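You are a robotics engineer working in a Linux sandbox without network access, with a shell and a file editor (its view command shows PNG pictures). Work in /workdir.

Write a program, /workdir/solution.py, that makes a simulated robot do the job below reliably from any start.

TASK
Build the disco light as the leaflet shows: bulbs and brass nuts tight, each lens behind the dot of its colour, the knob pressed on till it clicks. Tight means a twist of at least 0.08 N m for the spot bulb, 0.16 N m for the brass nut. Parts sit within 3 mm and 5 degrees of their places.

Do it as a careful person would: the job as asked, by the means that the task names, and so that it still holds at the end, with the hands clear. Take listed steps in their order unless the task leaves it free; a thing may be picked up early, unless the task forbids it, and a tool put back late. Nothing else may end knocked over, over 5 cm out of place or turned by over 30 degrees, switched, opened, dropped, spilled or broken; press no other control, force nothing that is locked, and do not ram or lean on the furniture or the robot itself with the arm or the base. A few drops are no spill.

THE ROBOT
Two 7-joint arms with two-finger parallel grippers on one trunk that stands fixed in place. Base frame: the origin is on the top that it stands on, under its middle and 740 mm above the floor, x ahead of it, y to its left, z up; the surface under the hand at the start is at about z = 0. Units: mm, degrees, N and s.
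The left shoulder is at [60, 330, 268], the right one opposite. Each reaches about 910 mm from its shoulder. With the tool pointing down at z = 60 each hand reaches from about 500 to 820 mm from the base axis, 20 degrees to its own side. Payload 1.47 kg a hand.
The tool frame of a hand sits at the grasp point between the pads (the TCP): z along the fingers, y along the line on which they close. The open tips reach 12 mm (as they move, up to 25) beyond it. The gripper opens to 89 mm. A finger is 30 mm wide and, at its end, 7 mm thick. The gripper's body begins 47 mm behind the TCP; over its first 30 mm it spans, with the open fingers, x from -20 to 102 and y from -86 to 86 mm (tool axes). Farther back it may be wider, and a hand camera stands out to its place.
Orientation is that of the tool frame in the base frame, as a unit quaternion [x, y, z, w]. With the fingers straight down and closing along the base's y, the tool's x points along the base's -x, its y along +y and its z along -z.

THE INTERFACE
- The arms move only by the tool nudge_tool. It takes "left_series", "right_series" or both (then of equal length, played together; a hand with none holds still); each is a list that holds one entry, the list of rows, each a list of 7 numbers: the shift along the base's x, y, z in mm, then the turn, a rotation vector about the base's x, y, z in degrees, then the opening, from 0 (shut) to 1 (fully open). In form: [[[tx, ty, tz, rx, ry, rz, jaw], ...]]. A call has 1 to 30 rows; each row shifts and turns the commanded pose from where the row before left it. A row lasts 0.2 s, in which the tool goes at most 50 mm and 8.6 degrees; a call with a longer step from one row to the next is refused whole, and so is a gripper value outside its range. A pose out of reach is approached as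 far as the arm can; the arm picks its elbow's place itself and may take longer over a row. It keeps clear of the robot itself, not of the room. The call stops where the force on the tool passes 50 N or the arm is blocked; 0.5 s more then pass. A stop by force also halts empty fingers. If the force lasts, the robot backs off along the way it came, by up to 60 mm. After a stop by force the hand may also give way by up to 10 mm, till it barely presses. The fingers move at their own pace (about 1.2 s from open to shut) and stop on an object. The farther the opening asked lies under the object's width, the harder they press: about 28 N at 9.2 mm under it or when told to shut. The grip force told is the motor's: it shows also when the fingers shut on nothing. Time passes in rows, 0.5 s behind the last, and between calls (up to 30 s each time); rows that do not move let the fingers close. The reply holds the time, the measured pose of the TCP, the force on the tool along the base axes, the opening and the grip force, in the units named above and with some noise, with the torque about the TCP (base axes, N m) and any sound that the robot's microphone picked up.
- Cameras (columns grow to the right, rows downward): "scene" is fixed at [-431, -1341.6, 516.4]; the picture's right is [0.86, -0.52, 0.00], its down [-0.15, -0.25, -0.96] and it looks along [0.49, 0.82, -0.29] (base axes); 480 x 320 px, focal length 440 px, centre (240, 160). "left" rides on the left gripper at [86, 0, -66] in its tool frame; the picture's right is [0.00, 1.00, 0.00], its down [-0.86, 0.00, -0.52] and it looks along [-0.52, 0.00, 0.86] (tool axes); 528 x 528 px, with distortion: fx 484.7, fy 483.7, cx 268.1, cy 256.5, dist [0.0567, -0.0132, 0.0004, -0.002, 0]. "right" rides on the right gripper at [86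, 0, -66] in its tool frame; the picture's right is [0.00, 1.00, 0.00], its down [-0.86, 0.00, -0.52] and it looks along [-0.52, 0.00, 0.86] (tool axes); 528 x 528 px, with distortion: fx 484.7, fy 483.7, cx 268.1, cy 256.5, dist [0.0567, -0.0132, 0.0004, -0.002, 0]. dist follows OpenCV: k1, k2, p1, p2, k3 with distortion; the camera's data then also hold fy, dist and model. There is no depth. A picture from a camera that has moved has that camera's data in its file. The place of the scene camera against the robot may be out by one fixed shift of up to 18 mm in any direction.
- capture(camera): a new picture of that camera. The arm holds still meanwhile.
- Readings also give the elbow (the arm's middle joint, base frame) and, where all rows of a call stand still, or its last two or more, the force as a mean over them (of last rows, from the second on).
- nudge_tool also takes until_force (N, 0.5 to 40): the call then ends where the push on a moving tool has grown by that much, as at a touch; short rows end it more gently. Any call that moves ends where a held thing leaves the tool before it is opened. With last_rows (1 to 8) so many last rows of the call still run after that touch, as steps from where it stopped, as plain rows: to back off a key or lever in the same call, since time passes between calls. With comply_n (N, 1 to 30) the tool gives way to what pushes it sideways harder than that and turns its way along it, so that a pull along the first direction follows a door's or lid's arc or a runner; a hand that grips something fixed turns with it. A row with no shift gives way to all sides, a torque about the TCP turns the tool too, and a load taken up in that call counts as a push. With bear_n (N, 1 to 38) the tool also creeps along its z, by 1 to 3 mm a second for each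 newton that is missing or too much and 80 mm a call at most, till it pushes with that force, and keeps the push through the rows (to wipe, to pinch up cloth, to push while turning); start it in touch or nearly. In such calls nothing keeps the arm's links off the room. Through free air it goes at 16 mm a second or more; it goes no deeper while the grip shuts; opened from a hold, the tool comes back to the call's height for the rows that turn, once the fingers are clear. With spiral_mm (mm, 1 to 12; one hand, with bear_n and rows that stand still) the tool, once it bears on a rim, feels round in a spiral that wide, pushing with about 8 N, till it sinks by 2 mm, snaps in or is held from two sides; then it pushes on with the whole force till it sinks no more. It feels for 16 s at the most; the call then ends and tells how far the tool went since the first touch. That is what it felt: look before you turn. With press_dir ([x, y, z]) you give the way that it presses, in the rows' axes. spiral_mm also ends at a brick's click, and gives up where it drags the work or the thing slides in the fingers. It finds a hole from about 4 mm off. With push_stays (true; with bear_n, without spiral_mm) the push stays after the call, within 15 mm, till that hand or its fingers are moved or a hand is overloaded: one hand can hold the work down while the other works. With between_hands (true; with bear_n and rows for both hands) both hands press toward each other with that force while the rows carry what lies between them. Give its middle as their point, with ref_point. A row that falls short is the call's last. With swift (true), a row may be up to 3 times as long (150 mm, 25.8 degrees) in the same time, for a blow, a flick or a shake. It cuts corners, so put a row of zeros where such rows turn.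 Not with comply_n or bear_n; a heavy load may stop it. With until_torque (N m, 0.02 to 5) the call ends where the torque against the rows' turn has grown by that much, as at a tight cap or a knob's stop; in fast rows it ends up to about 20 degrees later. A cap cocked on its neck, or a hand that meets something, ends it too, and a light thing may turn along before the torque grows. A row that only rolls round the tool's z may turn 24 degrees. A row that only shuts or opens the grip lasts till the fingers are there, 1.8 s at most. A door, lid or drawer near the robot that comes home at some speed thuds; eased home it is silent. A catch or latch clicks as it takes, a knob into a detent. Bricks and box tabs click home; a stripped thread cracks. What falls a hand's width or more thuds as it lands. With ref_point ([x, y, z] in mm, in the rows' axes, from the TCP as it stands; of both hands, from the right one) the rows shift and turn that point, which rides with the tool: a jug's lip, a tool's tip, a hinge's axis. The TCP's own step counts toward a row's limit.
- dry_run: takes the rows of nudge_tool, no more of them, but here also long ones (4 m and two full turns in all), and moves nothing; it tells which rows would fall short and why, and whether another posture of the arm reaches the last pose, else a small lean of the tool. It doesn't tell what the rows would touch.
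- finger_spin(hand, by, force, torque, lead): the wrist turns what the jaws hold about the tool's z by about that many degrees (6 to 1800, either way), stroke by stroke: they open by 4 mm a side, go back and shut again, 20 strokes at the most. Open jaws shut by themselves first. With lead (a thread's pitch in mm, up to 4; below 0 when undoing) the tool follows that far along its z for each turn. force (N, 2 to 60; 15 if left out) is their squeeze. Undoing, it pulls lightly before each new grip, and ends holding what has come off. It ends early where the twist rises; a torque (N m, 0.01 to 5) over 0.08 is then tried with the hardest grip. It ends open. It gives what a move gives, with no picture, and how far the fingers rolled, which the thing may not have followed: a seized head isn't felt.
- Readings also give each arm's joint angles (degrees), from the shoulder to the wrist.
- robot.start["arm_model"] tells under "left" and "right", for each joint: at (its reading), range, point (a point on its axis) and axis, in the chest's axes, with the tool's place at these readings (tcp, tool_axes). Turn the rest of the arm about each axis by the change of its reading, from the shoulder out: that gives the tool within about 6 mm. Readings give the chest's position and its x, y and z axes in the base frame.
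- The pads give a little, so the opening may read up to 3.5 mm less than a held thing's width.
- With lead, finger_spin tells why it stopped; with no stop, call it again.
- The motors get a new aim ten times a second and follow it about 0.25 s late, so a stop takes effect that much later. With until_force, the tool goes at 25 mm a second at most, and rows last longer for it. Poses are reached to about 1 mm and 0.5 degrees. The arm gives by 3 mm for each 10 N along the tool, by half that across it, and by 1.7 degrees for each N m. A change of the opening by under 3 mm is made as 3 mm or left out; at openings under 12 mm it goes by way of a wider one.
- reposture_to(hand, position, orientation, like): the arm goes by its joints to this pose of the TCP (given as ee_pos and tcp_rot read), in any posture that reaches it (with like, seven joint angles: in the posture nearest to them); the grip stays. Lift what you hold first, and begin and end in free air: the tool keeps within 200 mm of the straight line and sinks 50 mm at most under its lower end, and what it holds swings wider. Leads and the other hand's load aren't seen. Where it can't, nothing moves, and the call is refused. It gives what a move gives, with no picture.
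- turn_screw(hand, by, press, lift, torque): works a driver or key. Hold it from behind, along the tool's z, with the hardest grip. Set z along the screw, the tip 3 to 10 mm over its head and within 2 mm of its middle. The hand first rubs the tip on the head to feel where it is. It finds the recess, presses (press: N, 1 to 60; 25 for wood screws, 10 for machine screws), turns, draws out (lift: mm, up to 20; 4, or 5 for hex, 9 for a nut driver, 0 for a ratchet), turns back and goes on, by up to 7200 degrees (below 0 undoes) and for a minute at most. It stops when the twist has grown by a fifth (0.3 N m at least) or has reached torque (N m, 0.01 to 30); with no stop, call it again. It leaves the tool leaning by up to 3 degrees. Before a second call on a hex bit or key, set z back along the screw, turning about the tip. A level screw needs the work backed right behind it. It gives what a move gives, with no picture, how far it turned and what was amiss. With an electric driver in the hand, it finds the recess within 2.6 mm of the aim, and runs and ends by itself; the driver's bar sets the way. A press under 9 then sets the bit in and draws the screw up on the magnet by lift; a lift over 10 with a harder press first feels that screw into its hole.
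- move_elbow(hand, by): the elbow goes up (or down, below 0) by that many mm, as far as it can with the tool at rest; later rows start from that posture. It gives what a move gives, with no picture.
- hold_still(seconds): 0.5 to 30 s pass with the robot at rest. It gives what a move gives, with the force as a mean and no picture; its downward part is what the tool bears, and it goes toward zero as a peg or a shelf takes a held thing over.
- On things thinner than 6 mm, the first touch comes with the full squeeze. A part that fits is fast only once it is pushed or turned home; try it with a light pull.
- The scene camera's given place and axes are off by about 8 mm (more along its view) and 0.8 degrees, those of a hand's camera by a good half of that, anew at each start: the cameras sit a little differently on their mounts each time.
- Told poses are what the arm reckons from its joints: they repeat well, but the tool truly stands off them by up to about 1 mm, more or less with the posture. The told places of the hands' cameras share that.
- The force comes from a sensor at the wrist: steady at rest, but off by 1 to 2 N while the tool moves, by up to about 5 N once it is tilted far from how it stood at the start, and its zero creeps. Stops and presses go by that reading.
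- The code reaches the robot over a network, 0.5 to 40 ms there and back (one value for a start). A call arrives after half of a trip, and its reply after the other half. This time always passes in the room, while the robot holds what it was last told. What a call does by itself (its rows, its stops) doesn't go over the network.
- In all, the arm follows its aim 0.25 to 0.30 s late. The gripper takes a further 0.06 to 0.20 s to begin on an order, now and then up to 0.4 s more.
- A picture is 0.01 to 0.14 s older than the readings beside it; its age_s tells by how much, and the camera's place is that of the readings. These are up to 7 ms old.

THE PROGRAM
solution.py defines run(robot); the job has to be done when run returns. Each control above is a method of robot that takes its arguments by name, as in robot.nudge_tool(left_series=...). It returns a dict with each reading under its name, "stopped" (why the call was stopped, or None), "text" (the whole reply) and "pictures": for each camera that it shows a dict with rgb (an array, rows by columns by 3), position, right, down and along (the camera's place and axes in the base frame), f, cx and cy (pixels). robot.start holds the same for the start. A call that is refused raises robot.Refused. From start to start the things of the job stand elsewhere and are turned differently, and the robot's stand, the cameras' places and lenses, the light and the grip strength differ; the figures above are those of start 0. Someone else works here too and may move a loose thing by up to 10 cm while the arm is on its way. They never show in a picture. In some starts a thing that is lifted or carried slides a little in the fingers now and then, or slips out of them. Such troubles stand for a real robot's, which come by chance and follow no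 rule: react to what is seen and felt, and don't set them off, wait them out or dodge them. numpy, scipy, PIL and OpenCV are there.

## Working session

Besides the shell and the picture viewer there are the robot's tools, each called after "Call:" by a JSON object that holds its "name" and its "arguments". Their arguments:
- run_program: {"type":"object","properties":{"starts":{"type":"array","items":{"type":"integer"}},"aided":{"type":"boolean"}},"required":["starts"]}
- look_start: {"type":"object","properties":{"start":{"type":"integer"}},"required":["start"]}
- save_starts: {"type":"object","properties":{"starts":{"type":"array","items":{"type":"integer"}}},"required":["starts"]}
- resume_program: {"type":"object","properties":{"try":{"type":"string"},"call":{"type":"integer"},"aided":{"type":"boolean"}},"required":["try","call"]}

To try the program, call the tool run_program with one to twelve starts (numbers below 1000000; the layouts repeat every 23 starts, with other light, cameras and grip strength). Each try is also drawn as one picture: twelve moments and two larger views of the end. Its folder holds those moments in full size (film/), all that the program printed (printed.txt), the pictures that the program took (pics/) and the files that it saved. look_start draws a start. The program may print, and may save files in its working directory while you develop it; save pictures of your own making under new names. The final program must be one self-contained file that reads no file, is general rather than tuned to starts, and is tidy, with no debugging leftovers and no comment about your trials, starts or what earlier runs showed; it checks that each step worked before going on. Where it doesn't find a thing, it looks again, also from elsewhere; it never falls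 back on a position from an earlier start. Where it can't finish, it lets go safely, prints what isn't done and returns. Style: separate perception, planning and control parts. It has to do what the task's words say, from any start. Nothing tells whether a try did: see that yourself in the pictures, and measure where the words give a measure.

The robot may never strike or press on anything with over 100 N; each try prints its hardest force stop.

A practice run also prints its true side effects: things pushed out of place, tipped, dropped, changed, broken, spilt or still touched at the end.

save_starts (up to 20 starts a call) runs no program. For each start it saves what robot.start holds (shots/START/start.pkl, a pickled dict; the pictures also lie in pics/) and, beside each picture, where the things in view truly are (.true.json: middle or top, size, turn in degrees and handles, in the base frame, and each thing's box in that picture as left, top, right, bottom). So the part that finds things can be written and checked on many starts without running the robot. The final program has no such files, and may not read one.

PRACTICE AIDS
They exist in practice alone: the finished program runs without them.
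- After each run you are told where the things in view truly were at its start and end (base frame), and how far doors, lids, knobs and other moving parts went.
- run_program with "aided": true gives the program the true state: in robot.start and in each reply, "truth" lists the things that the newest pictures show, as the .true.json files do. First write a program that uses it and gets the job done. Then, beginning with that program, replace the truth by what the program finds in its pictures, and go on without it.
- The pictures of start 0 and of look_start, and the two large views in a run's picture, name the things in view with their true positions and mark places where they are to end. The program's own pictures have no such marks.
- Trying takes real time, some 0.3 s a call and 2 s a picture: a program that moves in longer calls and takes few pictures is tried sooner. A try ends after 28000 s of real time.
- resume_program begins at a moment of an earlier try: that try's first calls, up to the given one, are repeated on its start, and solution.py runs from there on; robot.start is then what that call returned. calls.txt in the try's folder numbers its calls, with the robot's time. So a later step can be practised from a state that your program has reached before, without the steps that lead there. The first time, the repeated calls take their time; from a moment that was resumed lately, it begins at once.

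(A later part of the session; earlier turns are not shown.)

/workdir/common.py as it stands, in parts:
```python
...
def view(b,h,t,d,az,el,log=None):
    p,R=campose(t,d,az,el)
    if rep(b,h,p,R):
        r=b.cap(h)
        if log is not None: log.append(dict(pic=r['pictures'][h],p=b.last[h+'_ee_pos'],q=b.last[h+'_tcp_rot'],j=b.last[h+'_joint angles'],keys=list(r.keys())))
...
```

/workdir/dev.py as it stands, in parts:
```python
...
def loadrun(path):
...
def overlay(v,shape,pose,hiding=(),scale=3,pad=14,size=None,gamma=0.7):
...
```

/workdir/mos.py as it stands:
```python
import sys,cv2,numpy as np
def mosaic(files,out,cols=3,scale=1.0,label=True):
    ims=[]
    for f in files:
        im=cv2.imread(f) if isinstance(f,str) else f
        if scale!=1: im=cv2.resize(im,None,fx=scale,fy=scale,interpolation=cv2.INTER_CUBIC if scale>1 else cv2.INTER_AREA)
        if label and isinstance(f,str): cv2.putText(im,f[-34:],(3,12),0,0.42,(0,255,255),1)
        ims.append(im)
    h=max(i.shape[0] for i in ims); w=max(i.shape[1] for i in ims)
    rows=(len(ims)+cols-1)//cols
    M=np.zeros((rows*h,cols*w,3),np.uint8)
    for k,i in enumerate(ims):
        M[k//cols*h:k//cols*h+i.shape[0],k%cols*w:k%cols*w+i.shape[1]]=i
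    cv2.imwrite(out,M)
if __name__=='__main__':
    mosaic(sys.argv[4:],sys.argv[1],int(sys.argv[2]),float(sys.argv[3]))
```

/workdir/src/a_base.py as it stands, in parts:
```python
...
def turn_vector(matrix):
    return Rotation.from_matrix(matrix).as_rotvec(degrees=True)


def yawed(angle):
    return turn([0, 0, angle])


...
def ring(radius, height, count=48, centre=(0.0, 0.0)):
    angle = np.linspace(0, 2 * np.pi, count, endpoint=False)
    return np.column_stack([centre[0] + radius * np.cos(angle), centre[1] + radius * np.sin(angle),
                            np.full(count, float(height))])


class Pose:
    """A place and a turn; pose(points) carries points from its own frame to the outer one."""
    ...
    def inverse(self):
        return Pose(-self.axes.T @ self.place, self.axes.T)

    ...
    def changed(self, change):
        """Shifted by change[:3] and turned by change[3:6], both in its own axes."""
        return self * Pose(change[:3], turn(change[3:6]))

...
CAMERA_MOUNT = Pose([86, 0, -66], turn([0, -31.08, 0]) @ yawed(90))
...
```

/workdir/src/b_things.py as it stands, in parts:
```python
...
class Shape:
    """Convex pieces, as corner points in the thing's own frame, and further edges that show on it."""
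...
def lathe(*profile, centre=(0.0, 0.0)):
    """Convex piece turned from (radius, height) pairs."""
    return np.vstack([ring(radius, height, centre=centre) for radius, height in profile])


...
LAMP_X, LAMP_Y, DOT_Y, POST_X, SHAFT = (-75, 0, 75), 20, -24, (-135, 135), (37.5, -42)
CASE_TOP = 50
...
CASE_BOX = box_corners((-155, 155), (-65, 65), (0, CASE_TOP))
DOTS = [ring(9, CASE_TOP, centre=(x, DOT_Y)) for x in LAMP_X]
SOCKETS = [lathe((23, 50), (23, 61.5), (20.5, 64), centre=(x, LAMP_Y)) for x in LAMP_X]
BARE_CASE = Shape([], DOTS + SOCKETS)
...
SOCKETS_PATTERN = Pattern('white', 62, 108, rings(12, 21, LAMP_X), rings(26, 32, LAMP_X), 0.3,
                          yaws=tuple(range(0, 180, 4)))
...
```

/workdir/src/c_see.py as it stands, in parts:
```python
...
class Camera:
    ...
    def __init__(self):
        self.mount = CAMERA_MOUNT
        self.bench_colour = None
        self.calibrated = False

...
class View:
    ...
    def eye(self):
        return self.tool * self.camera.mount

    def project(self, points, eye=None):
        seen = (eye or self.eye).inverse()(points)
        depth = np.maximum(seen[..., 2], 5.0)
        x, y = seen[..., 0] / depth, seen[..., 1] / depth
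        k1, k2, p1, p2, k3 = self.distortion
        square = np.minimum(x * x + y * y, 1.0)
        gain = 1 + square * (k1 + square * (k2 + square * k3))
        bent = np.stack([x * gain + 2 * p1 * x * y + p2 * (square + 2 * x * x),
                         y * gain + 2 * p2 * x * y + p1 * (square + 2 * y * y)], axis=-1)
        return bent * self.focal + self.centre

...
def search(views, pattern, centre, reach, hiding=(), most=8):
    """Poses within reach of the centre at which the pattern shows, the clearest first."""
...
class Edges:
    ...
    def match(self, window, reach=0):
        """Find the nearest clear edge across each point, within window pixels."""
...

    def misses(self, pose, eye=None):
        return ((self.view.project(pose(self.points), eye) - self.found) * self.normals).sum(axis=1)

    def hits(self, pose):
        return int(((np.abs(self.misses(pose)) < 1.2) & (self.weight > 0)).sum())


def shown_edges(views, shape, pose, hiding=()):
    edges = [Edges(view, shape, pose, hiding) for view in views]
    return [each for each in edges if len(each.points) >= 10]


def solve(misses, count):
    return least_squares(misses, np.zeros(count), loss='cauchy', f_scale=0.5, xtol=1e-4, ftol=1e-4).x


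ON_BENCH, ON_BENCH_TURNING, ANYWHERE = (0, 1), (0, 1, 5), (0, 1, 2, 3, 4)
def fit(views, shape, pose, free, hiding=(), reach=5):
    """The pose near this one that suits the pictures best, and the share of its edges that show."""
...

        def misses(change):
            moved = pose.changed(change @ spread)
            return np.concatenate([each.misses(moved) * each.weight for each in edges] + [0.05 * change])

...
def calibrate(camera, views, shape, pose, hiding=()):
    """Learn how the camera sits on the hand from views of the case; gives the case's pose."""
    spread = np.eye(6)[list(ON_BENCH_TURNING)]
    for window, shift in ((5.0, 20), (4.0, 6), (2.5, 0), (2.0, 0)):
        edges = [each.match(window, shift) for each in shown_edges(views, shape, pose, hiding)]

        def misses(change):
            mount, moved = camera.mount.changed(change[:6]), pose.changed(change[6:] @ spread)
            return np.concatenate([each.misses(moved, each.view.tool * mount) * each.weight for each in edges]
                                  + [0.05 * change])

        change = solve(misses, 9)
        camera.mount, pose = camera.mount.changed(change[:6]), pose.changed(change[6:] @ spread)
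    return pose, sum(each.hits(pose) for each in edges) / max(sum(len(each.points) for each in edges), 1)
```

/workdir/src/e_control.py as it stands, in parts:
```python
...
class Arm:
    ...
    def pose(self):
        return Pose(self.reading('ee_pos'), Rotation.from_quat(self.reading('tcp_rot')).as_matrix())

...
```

View /workdir/v/a.png

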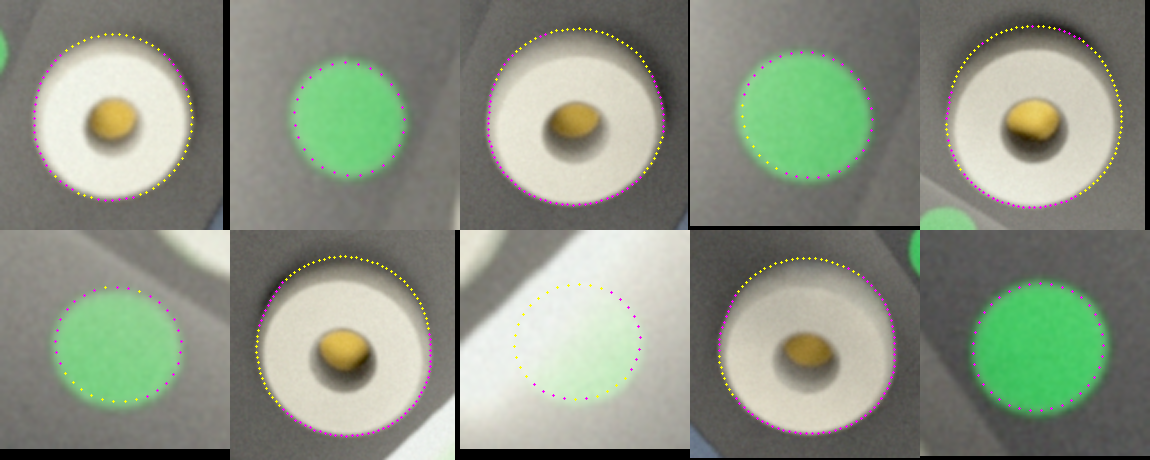

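```bash
cd /workdir; python3 - <<'E'
s=open('src/b_things.py').read()
s=s.replace("SOCKETS = [lathe((23, 50), (23, 61.5), (20.5, 64), centre=(x, LAMP_Y)) for x in LAMP_X]","SOCKETS = [ring(21.5, 64, centre=(x, LAMP_Y)) for x in LAMP_X]")
s=s.replace("ring(9, CASE_TOP","ring(9.5, CASE_TOP")
open('src/b_things.py','w').write(s)
E
cat >> dev.py <<'E'
def calib(V,cam):
    S=[v for v in V if v.tag=='survey']
    c=search(S,SOCKETS_PATTERN,np.array([300,-200,0.]),250)
    best=max((fit(S,BARE_CASE,c[0][1]*Pose([0,0,0],yawed(a))*Pose([0,-LAMP_Y,0]),ON_BENCH_TURNING,reach=10) for a in(0,180)),key=lambda r:r[1])
    return calibrate(cam,[v for v in V if v.tag in('survey','calib')],BARE_CASE,best[0])
def circle(V,pose,x,y,z,r,free=(0,1,2)):
    for it in range(3):
        sh=Shape([],[ring(r,0)]); p,s=fit(V,sh,pose*Pose([x,y,z]),free,reach=0); x,y,z=pose.inverse()(p.place)
        E=[e.match(2.0) for e in shown_edges(V,sh,p)]
        m=np.concatenate([(e.misses(p)*np.linalg.norm(e.view.eye.place-p.place)/484)[e.weight>0.5] for e in E]); r-=np.median(m)
    return np.round([x,y,z,r,s],2)
E
cat > t3.py <<'E'
exec(open('dev.py').read())
for run in sys.argv[1:]:
    V,cams,T=loadrun(run); cam=cams['right']; pose,sup=calib(V,cam); e=CAMERA_MOUNT.inverse()*cam.mount
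    print(run,pose.place,round(pose.yaw,2),round(sup,2),e.place,turn_vector(e.axes))
    C=[v for v in V if v.tag=='calib']
    for v in C:
        p,s=fit([v],BARE_CASE,pose,ON_BENCH_TURNING); print(' ',(p.place-pose.place)[:2],round(p.yaw-pose.yaw,2),round(s,2),end='')
    print()
    print('dot',*[circle(V,pose,x,DOT_Y,50,9.5) for x in LAMP_X])
    print('sock',*[circle(V,pose,x,LAMP_Y,64,21.5) for x in LAMP_X])
    print('mouth',*[circle(V,pose,x,LAMP_Y,64,8.8) for x in LAMP_X])
    print('shaft',circle(V,pose,*SHAFT,64.5,3),'studs',*[circle(V,pose,x,20,147,2.7) for x in POST_X])
E
python3 t3.py runs/012_start22 runs/012_start12 runs/012_start7
```

```text
runs/012_start22 [ 202.34 -203.31    0.  ] -86.75 0.78 [  1.31  -5.33 -10.58] [-0.17 -0.12 -0.02]
  [-0.18 -0.34] -0.16 0.77  [0.47 0.28] -0.01 0.98  [-0.01 -0.11] -0.01 0.83  [ 0.16 -0.53] -0.19 0.61  [-0.13 -0.16] 0.03 0.7  [-0.13 -0.26] -0.14 0.66  [-0.18 -0.42] -0.3 0.67
dot [-75.09 -23.64  50.27   9.15   0.95] [  0.11 -23.73  50.47   9.16   0.92] [ 75.16 -23.77  50.73   9.13   1.  ]
sock [-75.15  20.52  64.17  20.94   0.96] [ 0.05 20.33 64.15 21.    0.93] [75.06 20.34 64.44 20.99  0.94]
mouth [-75.19  20.58  63.77   8.7    0.98] [ 0.1  20.51 63.99  8.64  0.99] [75.14 20.41 64.36  8.47  1.  ]
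shaft [ 37.5  -41.65  64.33   2.22   0.93] studs [-135.36   20.78  146.88    2.      0.96] [134.86  20.4  147.42   1.96   1.  ]
runs/012_start12 [ 330.95 -145.7     0.  ] -45.15 0.73 [ 6.22 -5.71  0.79] [-0.1   0.07 -0.1 ]
  [0.02 0.32] 0.12 0.86  [0.4  0.21] -0.05 0.78  [ 0.03 -0.15] 0.05 0.9  [-0.2  -0.38] 0.09 0.62  [ 0.  -0.1] -0.21 0.64  [-0.04 -0.26] -0.11 0.57  [-0.27 -0.07] 0.16 0.62
dot [-75.63 -24.02  49.54   9.15   0.81] [  0.02 -24.06  49.52   9.13   0.82] [ 75.62 -24.12  49.7    9.14   0.79]
sock [-75.07  20.32  64.61  21.09   0.85] [-0.03 20.16 63.84 21.06  0.92] [75.27 20.09 64.36 21.08  0.83]
mouth [-75.77  20.44  63.39   8.83   0.9 ] [-0.03 20.38 63.42  8.78  0.98] [75.67 20.26 63.63  8.77  0.96]
shaft [ 37.75 -42.29  63.29   2.09   0.9 ] studs [-135.03   20.08  147.44    2.07    0.73] [135.08  20.1  147.77   1.92   0.92]
runs/012_start7 [ 302.82 -186.71    0.  ] -54.71 0.77 [ 3.65 -1.4  -5.32] [ 0.63 -0.26  0.45]
  [-0.07  0.14] 0.11 0.86  [0.17 0.14] 0.03 0.85  [-0.26  0.09] 0.02 0.87  [ 0.25 -0.39] -0.24 0.72  [-0.1  -0.36] -0.12 0.66  [ 0.04 -0.25] -0.05 0.67  [0.02 0.31] 0.17 0.7
dot [-75.27 -24.02  50.23   9.24   0.89] [  0.04 -24.04  50.09   9.19   0.85] [ 75.4  -24.    50.12   9.18   0.98]
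sock [-75.31  20.17  64.26  21.07   0.91] [-0.03 20.11 64.3  21.12  0.93] [75.18 20.17 64.4  21.11  0.89]
mouth [-75.4   20.2   63.95   8.61   0.99] [-0.06 20.31 63.96  8.59  0.96] [75.3  20.3  63.96  8.62  0.97]
shaft [ 37.42 -41.79  64.35   2.02   0.88] studs [-135.15   19.55  147.13    2.19    0.78] [134.99  20.33 147.49   1.95   0.95]
```

```bash
cd /workdir; python3 - <<'E'
s=open('src/b_things.py').read()
s=s.replace("SOCKETS = [ring(21.5, 64, centre=(x, LAMP_Y)) for x in LAMP_X]","SOCKETS = [ring(radius, 64, centre=(x, LAMP_Y)) for x in LAMP_X for radius in (21, 8.7)]")
s=s.replace("ring(9.5, CASE_TOP","ring(9.1, CASE_TOP")
open('src/b_things.py','w').write(s)
s=open('src/c_see.py').read()
s=s.replace("        self.mount = CAMERA_MOUNT\n","        self.mount, self.zoom = CAMERA_MOUNT, 1.0\n")
s=s.replace("""    def project(self, points, eye=None):
        seen = (eye or self.eye).inverse()(points)""","""    def project(self, points):
        seen = self.eye.inverse()(points)""")
s=s.replace("return bent * self.focal + self.centre","return bent * self.focal * self.camera.zoom + self.centre")
s=s.replace("""    def misses(self, pose, eye=None):
        return ((self.view.project(pose(self.points), eye)""","""    def misses(self, pose):
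        return ((self.view.project(pose(self.points))""")
a=s.index("        def misses(change):\n            mount, moved"); b=s.index("    return pose, sum(each.hits(pose)")
s=s[:a]+'''        mount, zoom, start = camera.mount, camera.zoom, pose

        def adjust(change):
            camera.mount, camera.zoom = mount.changed(change[:6]), zoom * (1 + change[6] / 100)
            return start.changed(change[7:] @ spread)

        def misses(change):
            moved = adjust(change)
            return np.concatenate([each.misses(moved) * each.weight for each in edges] + [0.05 * change])

        pose = adjust(solve(misses, 10))
'''+s[b:]
open('src/c_see.py','w').write(s)
E
sed -i 's/turn_vector(e.axes))$/turn_vector(e.axes),round(cam.zoom,4))/' t3.py
python3 t3.py runs/012_start22 runs/012_start12 runs/012_start7
```

```text
runs/012_start22 [ 202.8  -203.25    0.  ] -86.81 0.95 [  1.28  -5.91 -10.97] [-0.25 -0.12  0.01] 1.0045
  [-0.24 -0.08] -0.07 0.79  [0.19 0.14] -0.0 0.97  [0.12 0.05] 0.02 0.97  [ 0.07 -0.01] 0.03 1.0  [-0.09  0.04] 0.01 0.96  [-0.   -0.01] -0.05 0.99  [ 0.02 -0.09] 0.0 0.98
dot [-74.98 -24.08  49.99   9.14   0.96] [  0.12 -24.08  50.14   9.14   0.91] [ 75.11 -24.09  50.31   9.15   1.  ]
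sock [-75.06  20.04  63.9   20.92   0.95] [-0.05 19.92 63.92 20.96  0.93] [74.98 19.95 63.99 20.99  0.93]
mouth [-75.12  20.07  63.46   8.64   0.99] [ 0.02 20.07 63.7   8.62  1.  ] [75.01 20.04 63.98  8.46  1.  ]
shaft [ 37.54 -42.08  63.79   2.17   0.94] studs [-135.24   20.24  146.47    1.98    0.98] [134.86  20.02 146.74   1.94   1.  ]
runs/012_start12 [ 331.06 -145.6     0.  ] -45.17 0.9 [ 6.07 -5.85  2.47] [-0.12  0.09 -0.1 ] 0.9993
  [0.12 0.45] 0.01 0.95  [0.11 0.1 ] -0.04 0.86  [0.29 0.12] -0.03 0.83  [-0.14 -0.06] 0.02 0.92  [-0.06 -0.11] -0.04 0.94  [-0.02 -0.08] -0.03 0.83  [-0.09 -0.12] 0.03 0.96
dot [-75.08 -24.03  49.96   9.08   0.87] [  0.05 -24.02  49.98   9.07   0.84] [ 75.2  -24.08  49.98   9.12   0.85]
sock [-75.35  19.95  63.65  20.89   0.91] [-0.01 19.85 64.07 20.93  0.92] [75.27 19.96 63.64 20.92  0.86]
mouth [-75.21  20.09  63.74   8.75   0.98] [-0.03 20.08 63.72  8.71  0.99] [75.13 20.02 63.88  8.7   1.  ]
shaft [ 37.31 -42.13  63.69   2.1    0.89] studs [-135.1    20.01  146.46    2.04    0.83] [135.15  19.99 146.75   1.91   0.89]
runs/012_start7 [ 302.91 -186.63    0.  ] -54.68 0.93 [ 3.78 -2.14 -4.13] [ 0.53 -0.28  0.43] 0.9999
  [-0.04  0.32] 0.03 0.89  [0.04 0.07] 0.01 0.88  [0.06 0.13] -0.02 0.86  [-0.09 -0.06] -0.01 0.95  [-0.02 -0.06] -0.0 0.99  [ 0.01 -0.1 ] -0.01 0.92  [ 0.02 -0.03] -0.04 0.96
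dot [-75.   -24.04  50.08   9.19   0.89] [  0.03 -24.04  50.07   9.14   0.85] [ 75.08 -24.06  50.1    9.15   0.98]
sock [-75.12  20.02  63.94  21.01   0.9 ] [ 0.01 19.88 64.11 21.09  0.92] [75.01 19.86 63.96 21.07  0.87]
mouth [-75.11  20.03  63.71   8.55   0.99] [-0.03 20.09 63.74  8.54  0.98] [75.01 20.07 63.74  8.53  0.99]
shaft [ 37.05 -41.52  64.5    2.15   0.79] studs [-135.44   19.27  146.28    2.37    0.75] [135.05  20.13 146.69   1.93   0.97]
```

```bash
cd /workdir; python3 - <<'E'
s=open('src/c_see.py').read()
s=s.replace("        self.mount, self.zoom = CAMERA_MOUNT, 1.0\n","        self.mount = CAMERA_MOUNT\n")
s=s.replace(" * self.camera.zoom","")
s=s.replace("mount, zoom, start = camera.mount, camera.zoom, pose","mount, start = camera.mount, pose")
s=s.replace("camera.mount, camera.zoom = mount.changed(change[:6]), zoom * (1 + change[6] / 100)","camera.mount = mount.changed(change[:6])")
s=s.replace("change[7:] @ spread","change[6:] @ spread").replace("solve(misses, 10)","solve(misses, 9)")
open('src/c_see.py','w').write(s)
E
cat > t4.py <<'E'
exec(open('dev.py').read())
ims={}
for run in sys.argv[1:]:
    V,cams,T=loadrun(run); cam=cams['right']; pose,sup=calib(V,cam)
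    for k,name in ((KNOB,'speed knob'),(NUT,'brass nut'),(BULB,'spot bulb'),(LENSES['green'],'green lens'),(LENSES['blue'],'blue lens'),(BARREL,'lamp barrel')):
        c=[]
        for t in T:
            if t['name']!=name: continue
            p,s=fit(V,k.shape,Pose([*t['centre'][:2],k.pattern.floor]),ON_BENCH)
            for v in V:
                u=v.project(p([0,0,t['size'][2]/2]))
                if 50<u[0]<480 and 50<u[1]<380: 
                    d=v.eye.place-p.place; c.append((np.linalg.norm(d)-2*np.hypot(*d[:2]),v,p))
        c.sort(key=lambda x:x[0])
        ims.setdefault(name,[]).extend([overlay(v,k.shape,p,size=200,pad=8) for _,v,p in c[:3]]+[np.zeros((9,9,3),'u1')]*(3-len(c[:3])))
mosaic(sum(ims.values(),[]),'v/a.png',9,1)
E
python3 t4.py runs/012_start22 runs/012_start12 runs/012_start7
```

```text
(no output)
```

View /workdir/v/a.png

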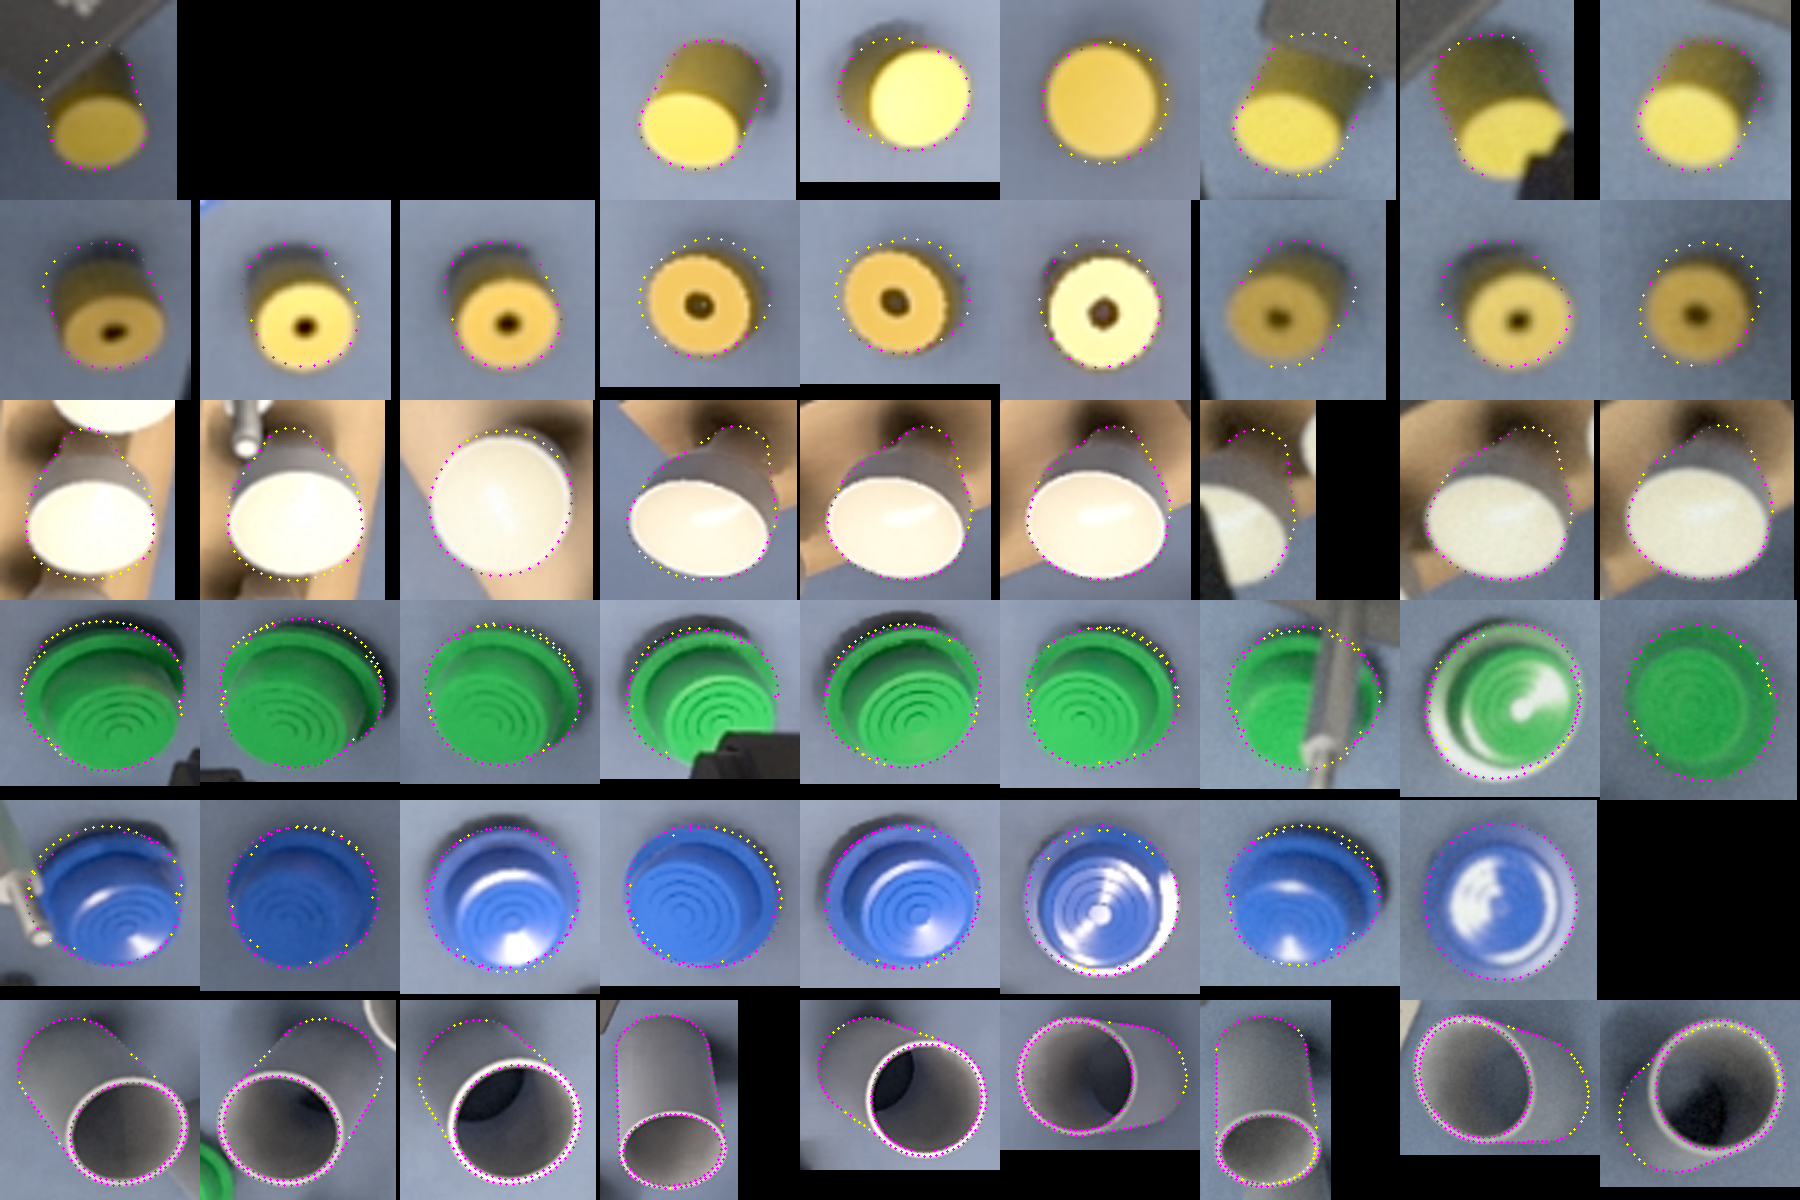

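```bash
cd /workdir; cat > t5.py <<'E'
exec(open('dev.py').read())
import collections
R=collections.defaultdict(list)
for run in sys.argv[1:]:
    V,cams,T=loadrun(run); cam=cams['right']; pose,sup=calib(V,cam)
    for name,circles in (('speed knob',[(19,10)]),('brass nut',[(16,11.3),(16,3)]),('spot bulb',[(66,19)]),('green lens',[(10,26),(25.5,18.5)]),('red lens',[(10,26),(25.5,18.5)]),('lamp barrel',[(76,26),(76,24)]),('front plate',[(18,22)])):
        for t in T:
            if t['name']!=name: continue
            for z,r in circles:
                p,s=fit(V,Shape([],[ring(r,z)]),Pose([*t['centre'][:2],0]),ON_BENCH)
                R[name,z,r].append(circle(V,p,0,0,z,r)[2:])
for k,v in R.items(): print(k,np.median(v,0),np.std(v,0))
E
python3 t5.py runs/012_start22 runs/012_start12 runs/012_start7; ls runs/009_start1/pics runs/010_start1/pics | grep png | tr '\n' ' '
```

```text
('speed knob', 19, 10) [18.21 10.04  1.  ] [0.32 0.05 0.02]
('brass nut', 16, 11.3) [15.93 11.18  1.  ] [0.46 0.06 0.  ]
('brass nut', 16, 3) [16.    2.76  1.  ] [0.41 0.12 0.  ]
('spot bulb', 66, 19) [63.6  19.79  1.  ] [0.27 0.08 0.01]
('green lens', 10, 26) [10.29 26.15  0.84] [0.09 0.03 0.02]
('green lens', 25.5, 18.5) [25.32 18.79  0.87] [0.12 0.07 0.06]
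('red lens', 10, 26) [10.1  26.1   0.94] [0.35 0.07 0.02]
('red lens', 25.5, 18.5) [25.29 18.98  0.88] [0.54 0.11 0.03]
('lamp barrel', 76, 26) [76.13 26.27  0.92] [0.61 0.64 0.06]
('lamp barrel', 76, 24) [76.18 23.43  1.  ] [0.33 0.12 0.05]
('front plate', 18, 22) [16.93 21.64  1.  ] [0.23 0.07 0.02]
000_left.png 000_right.png 000_scene.png 009_right.png 013_right.png 024_right.png 029_right.png 037_right.png 040_right.png 043_right.png 046_right.png 049_right.png 000_left.png 000_right.png 000_scene.png 022_right.png 026_right.png 040_right.png 054_right.png 067_right.png 081_right.png 089_right.png 095_right.png 108_right.png 117_right.png 121_right.png 133_right.png 145_right.png 151_right.png 154_right.png 158_right.png 167_right.png 169_right.png 172_right.png 175_right.png 178_right.png 181_right.png 
```

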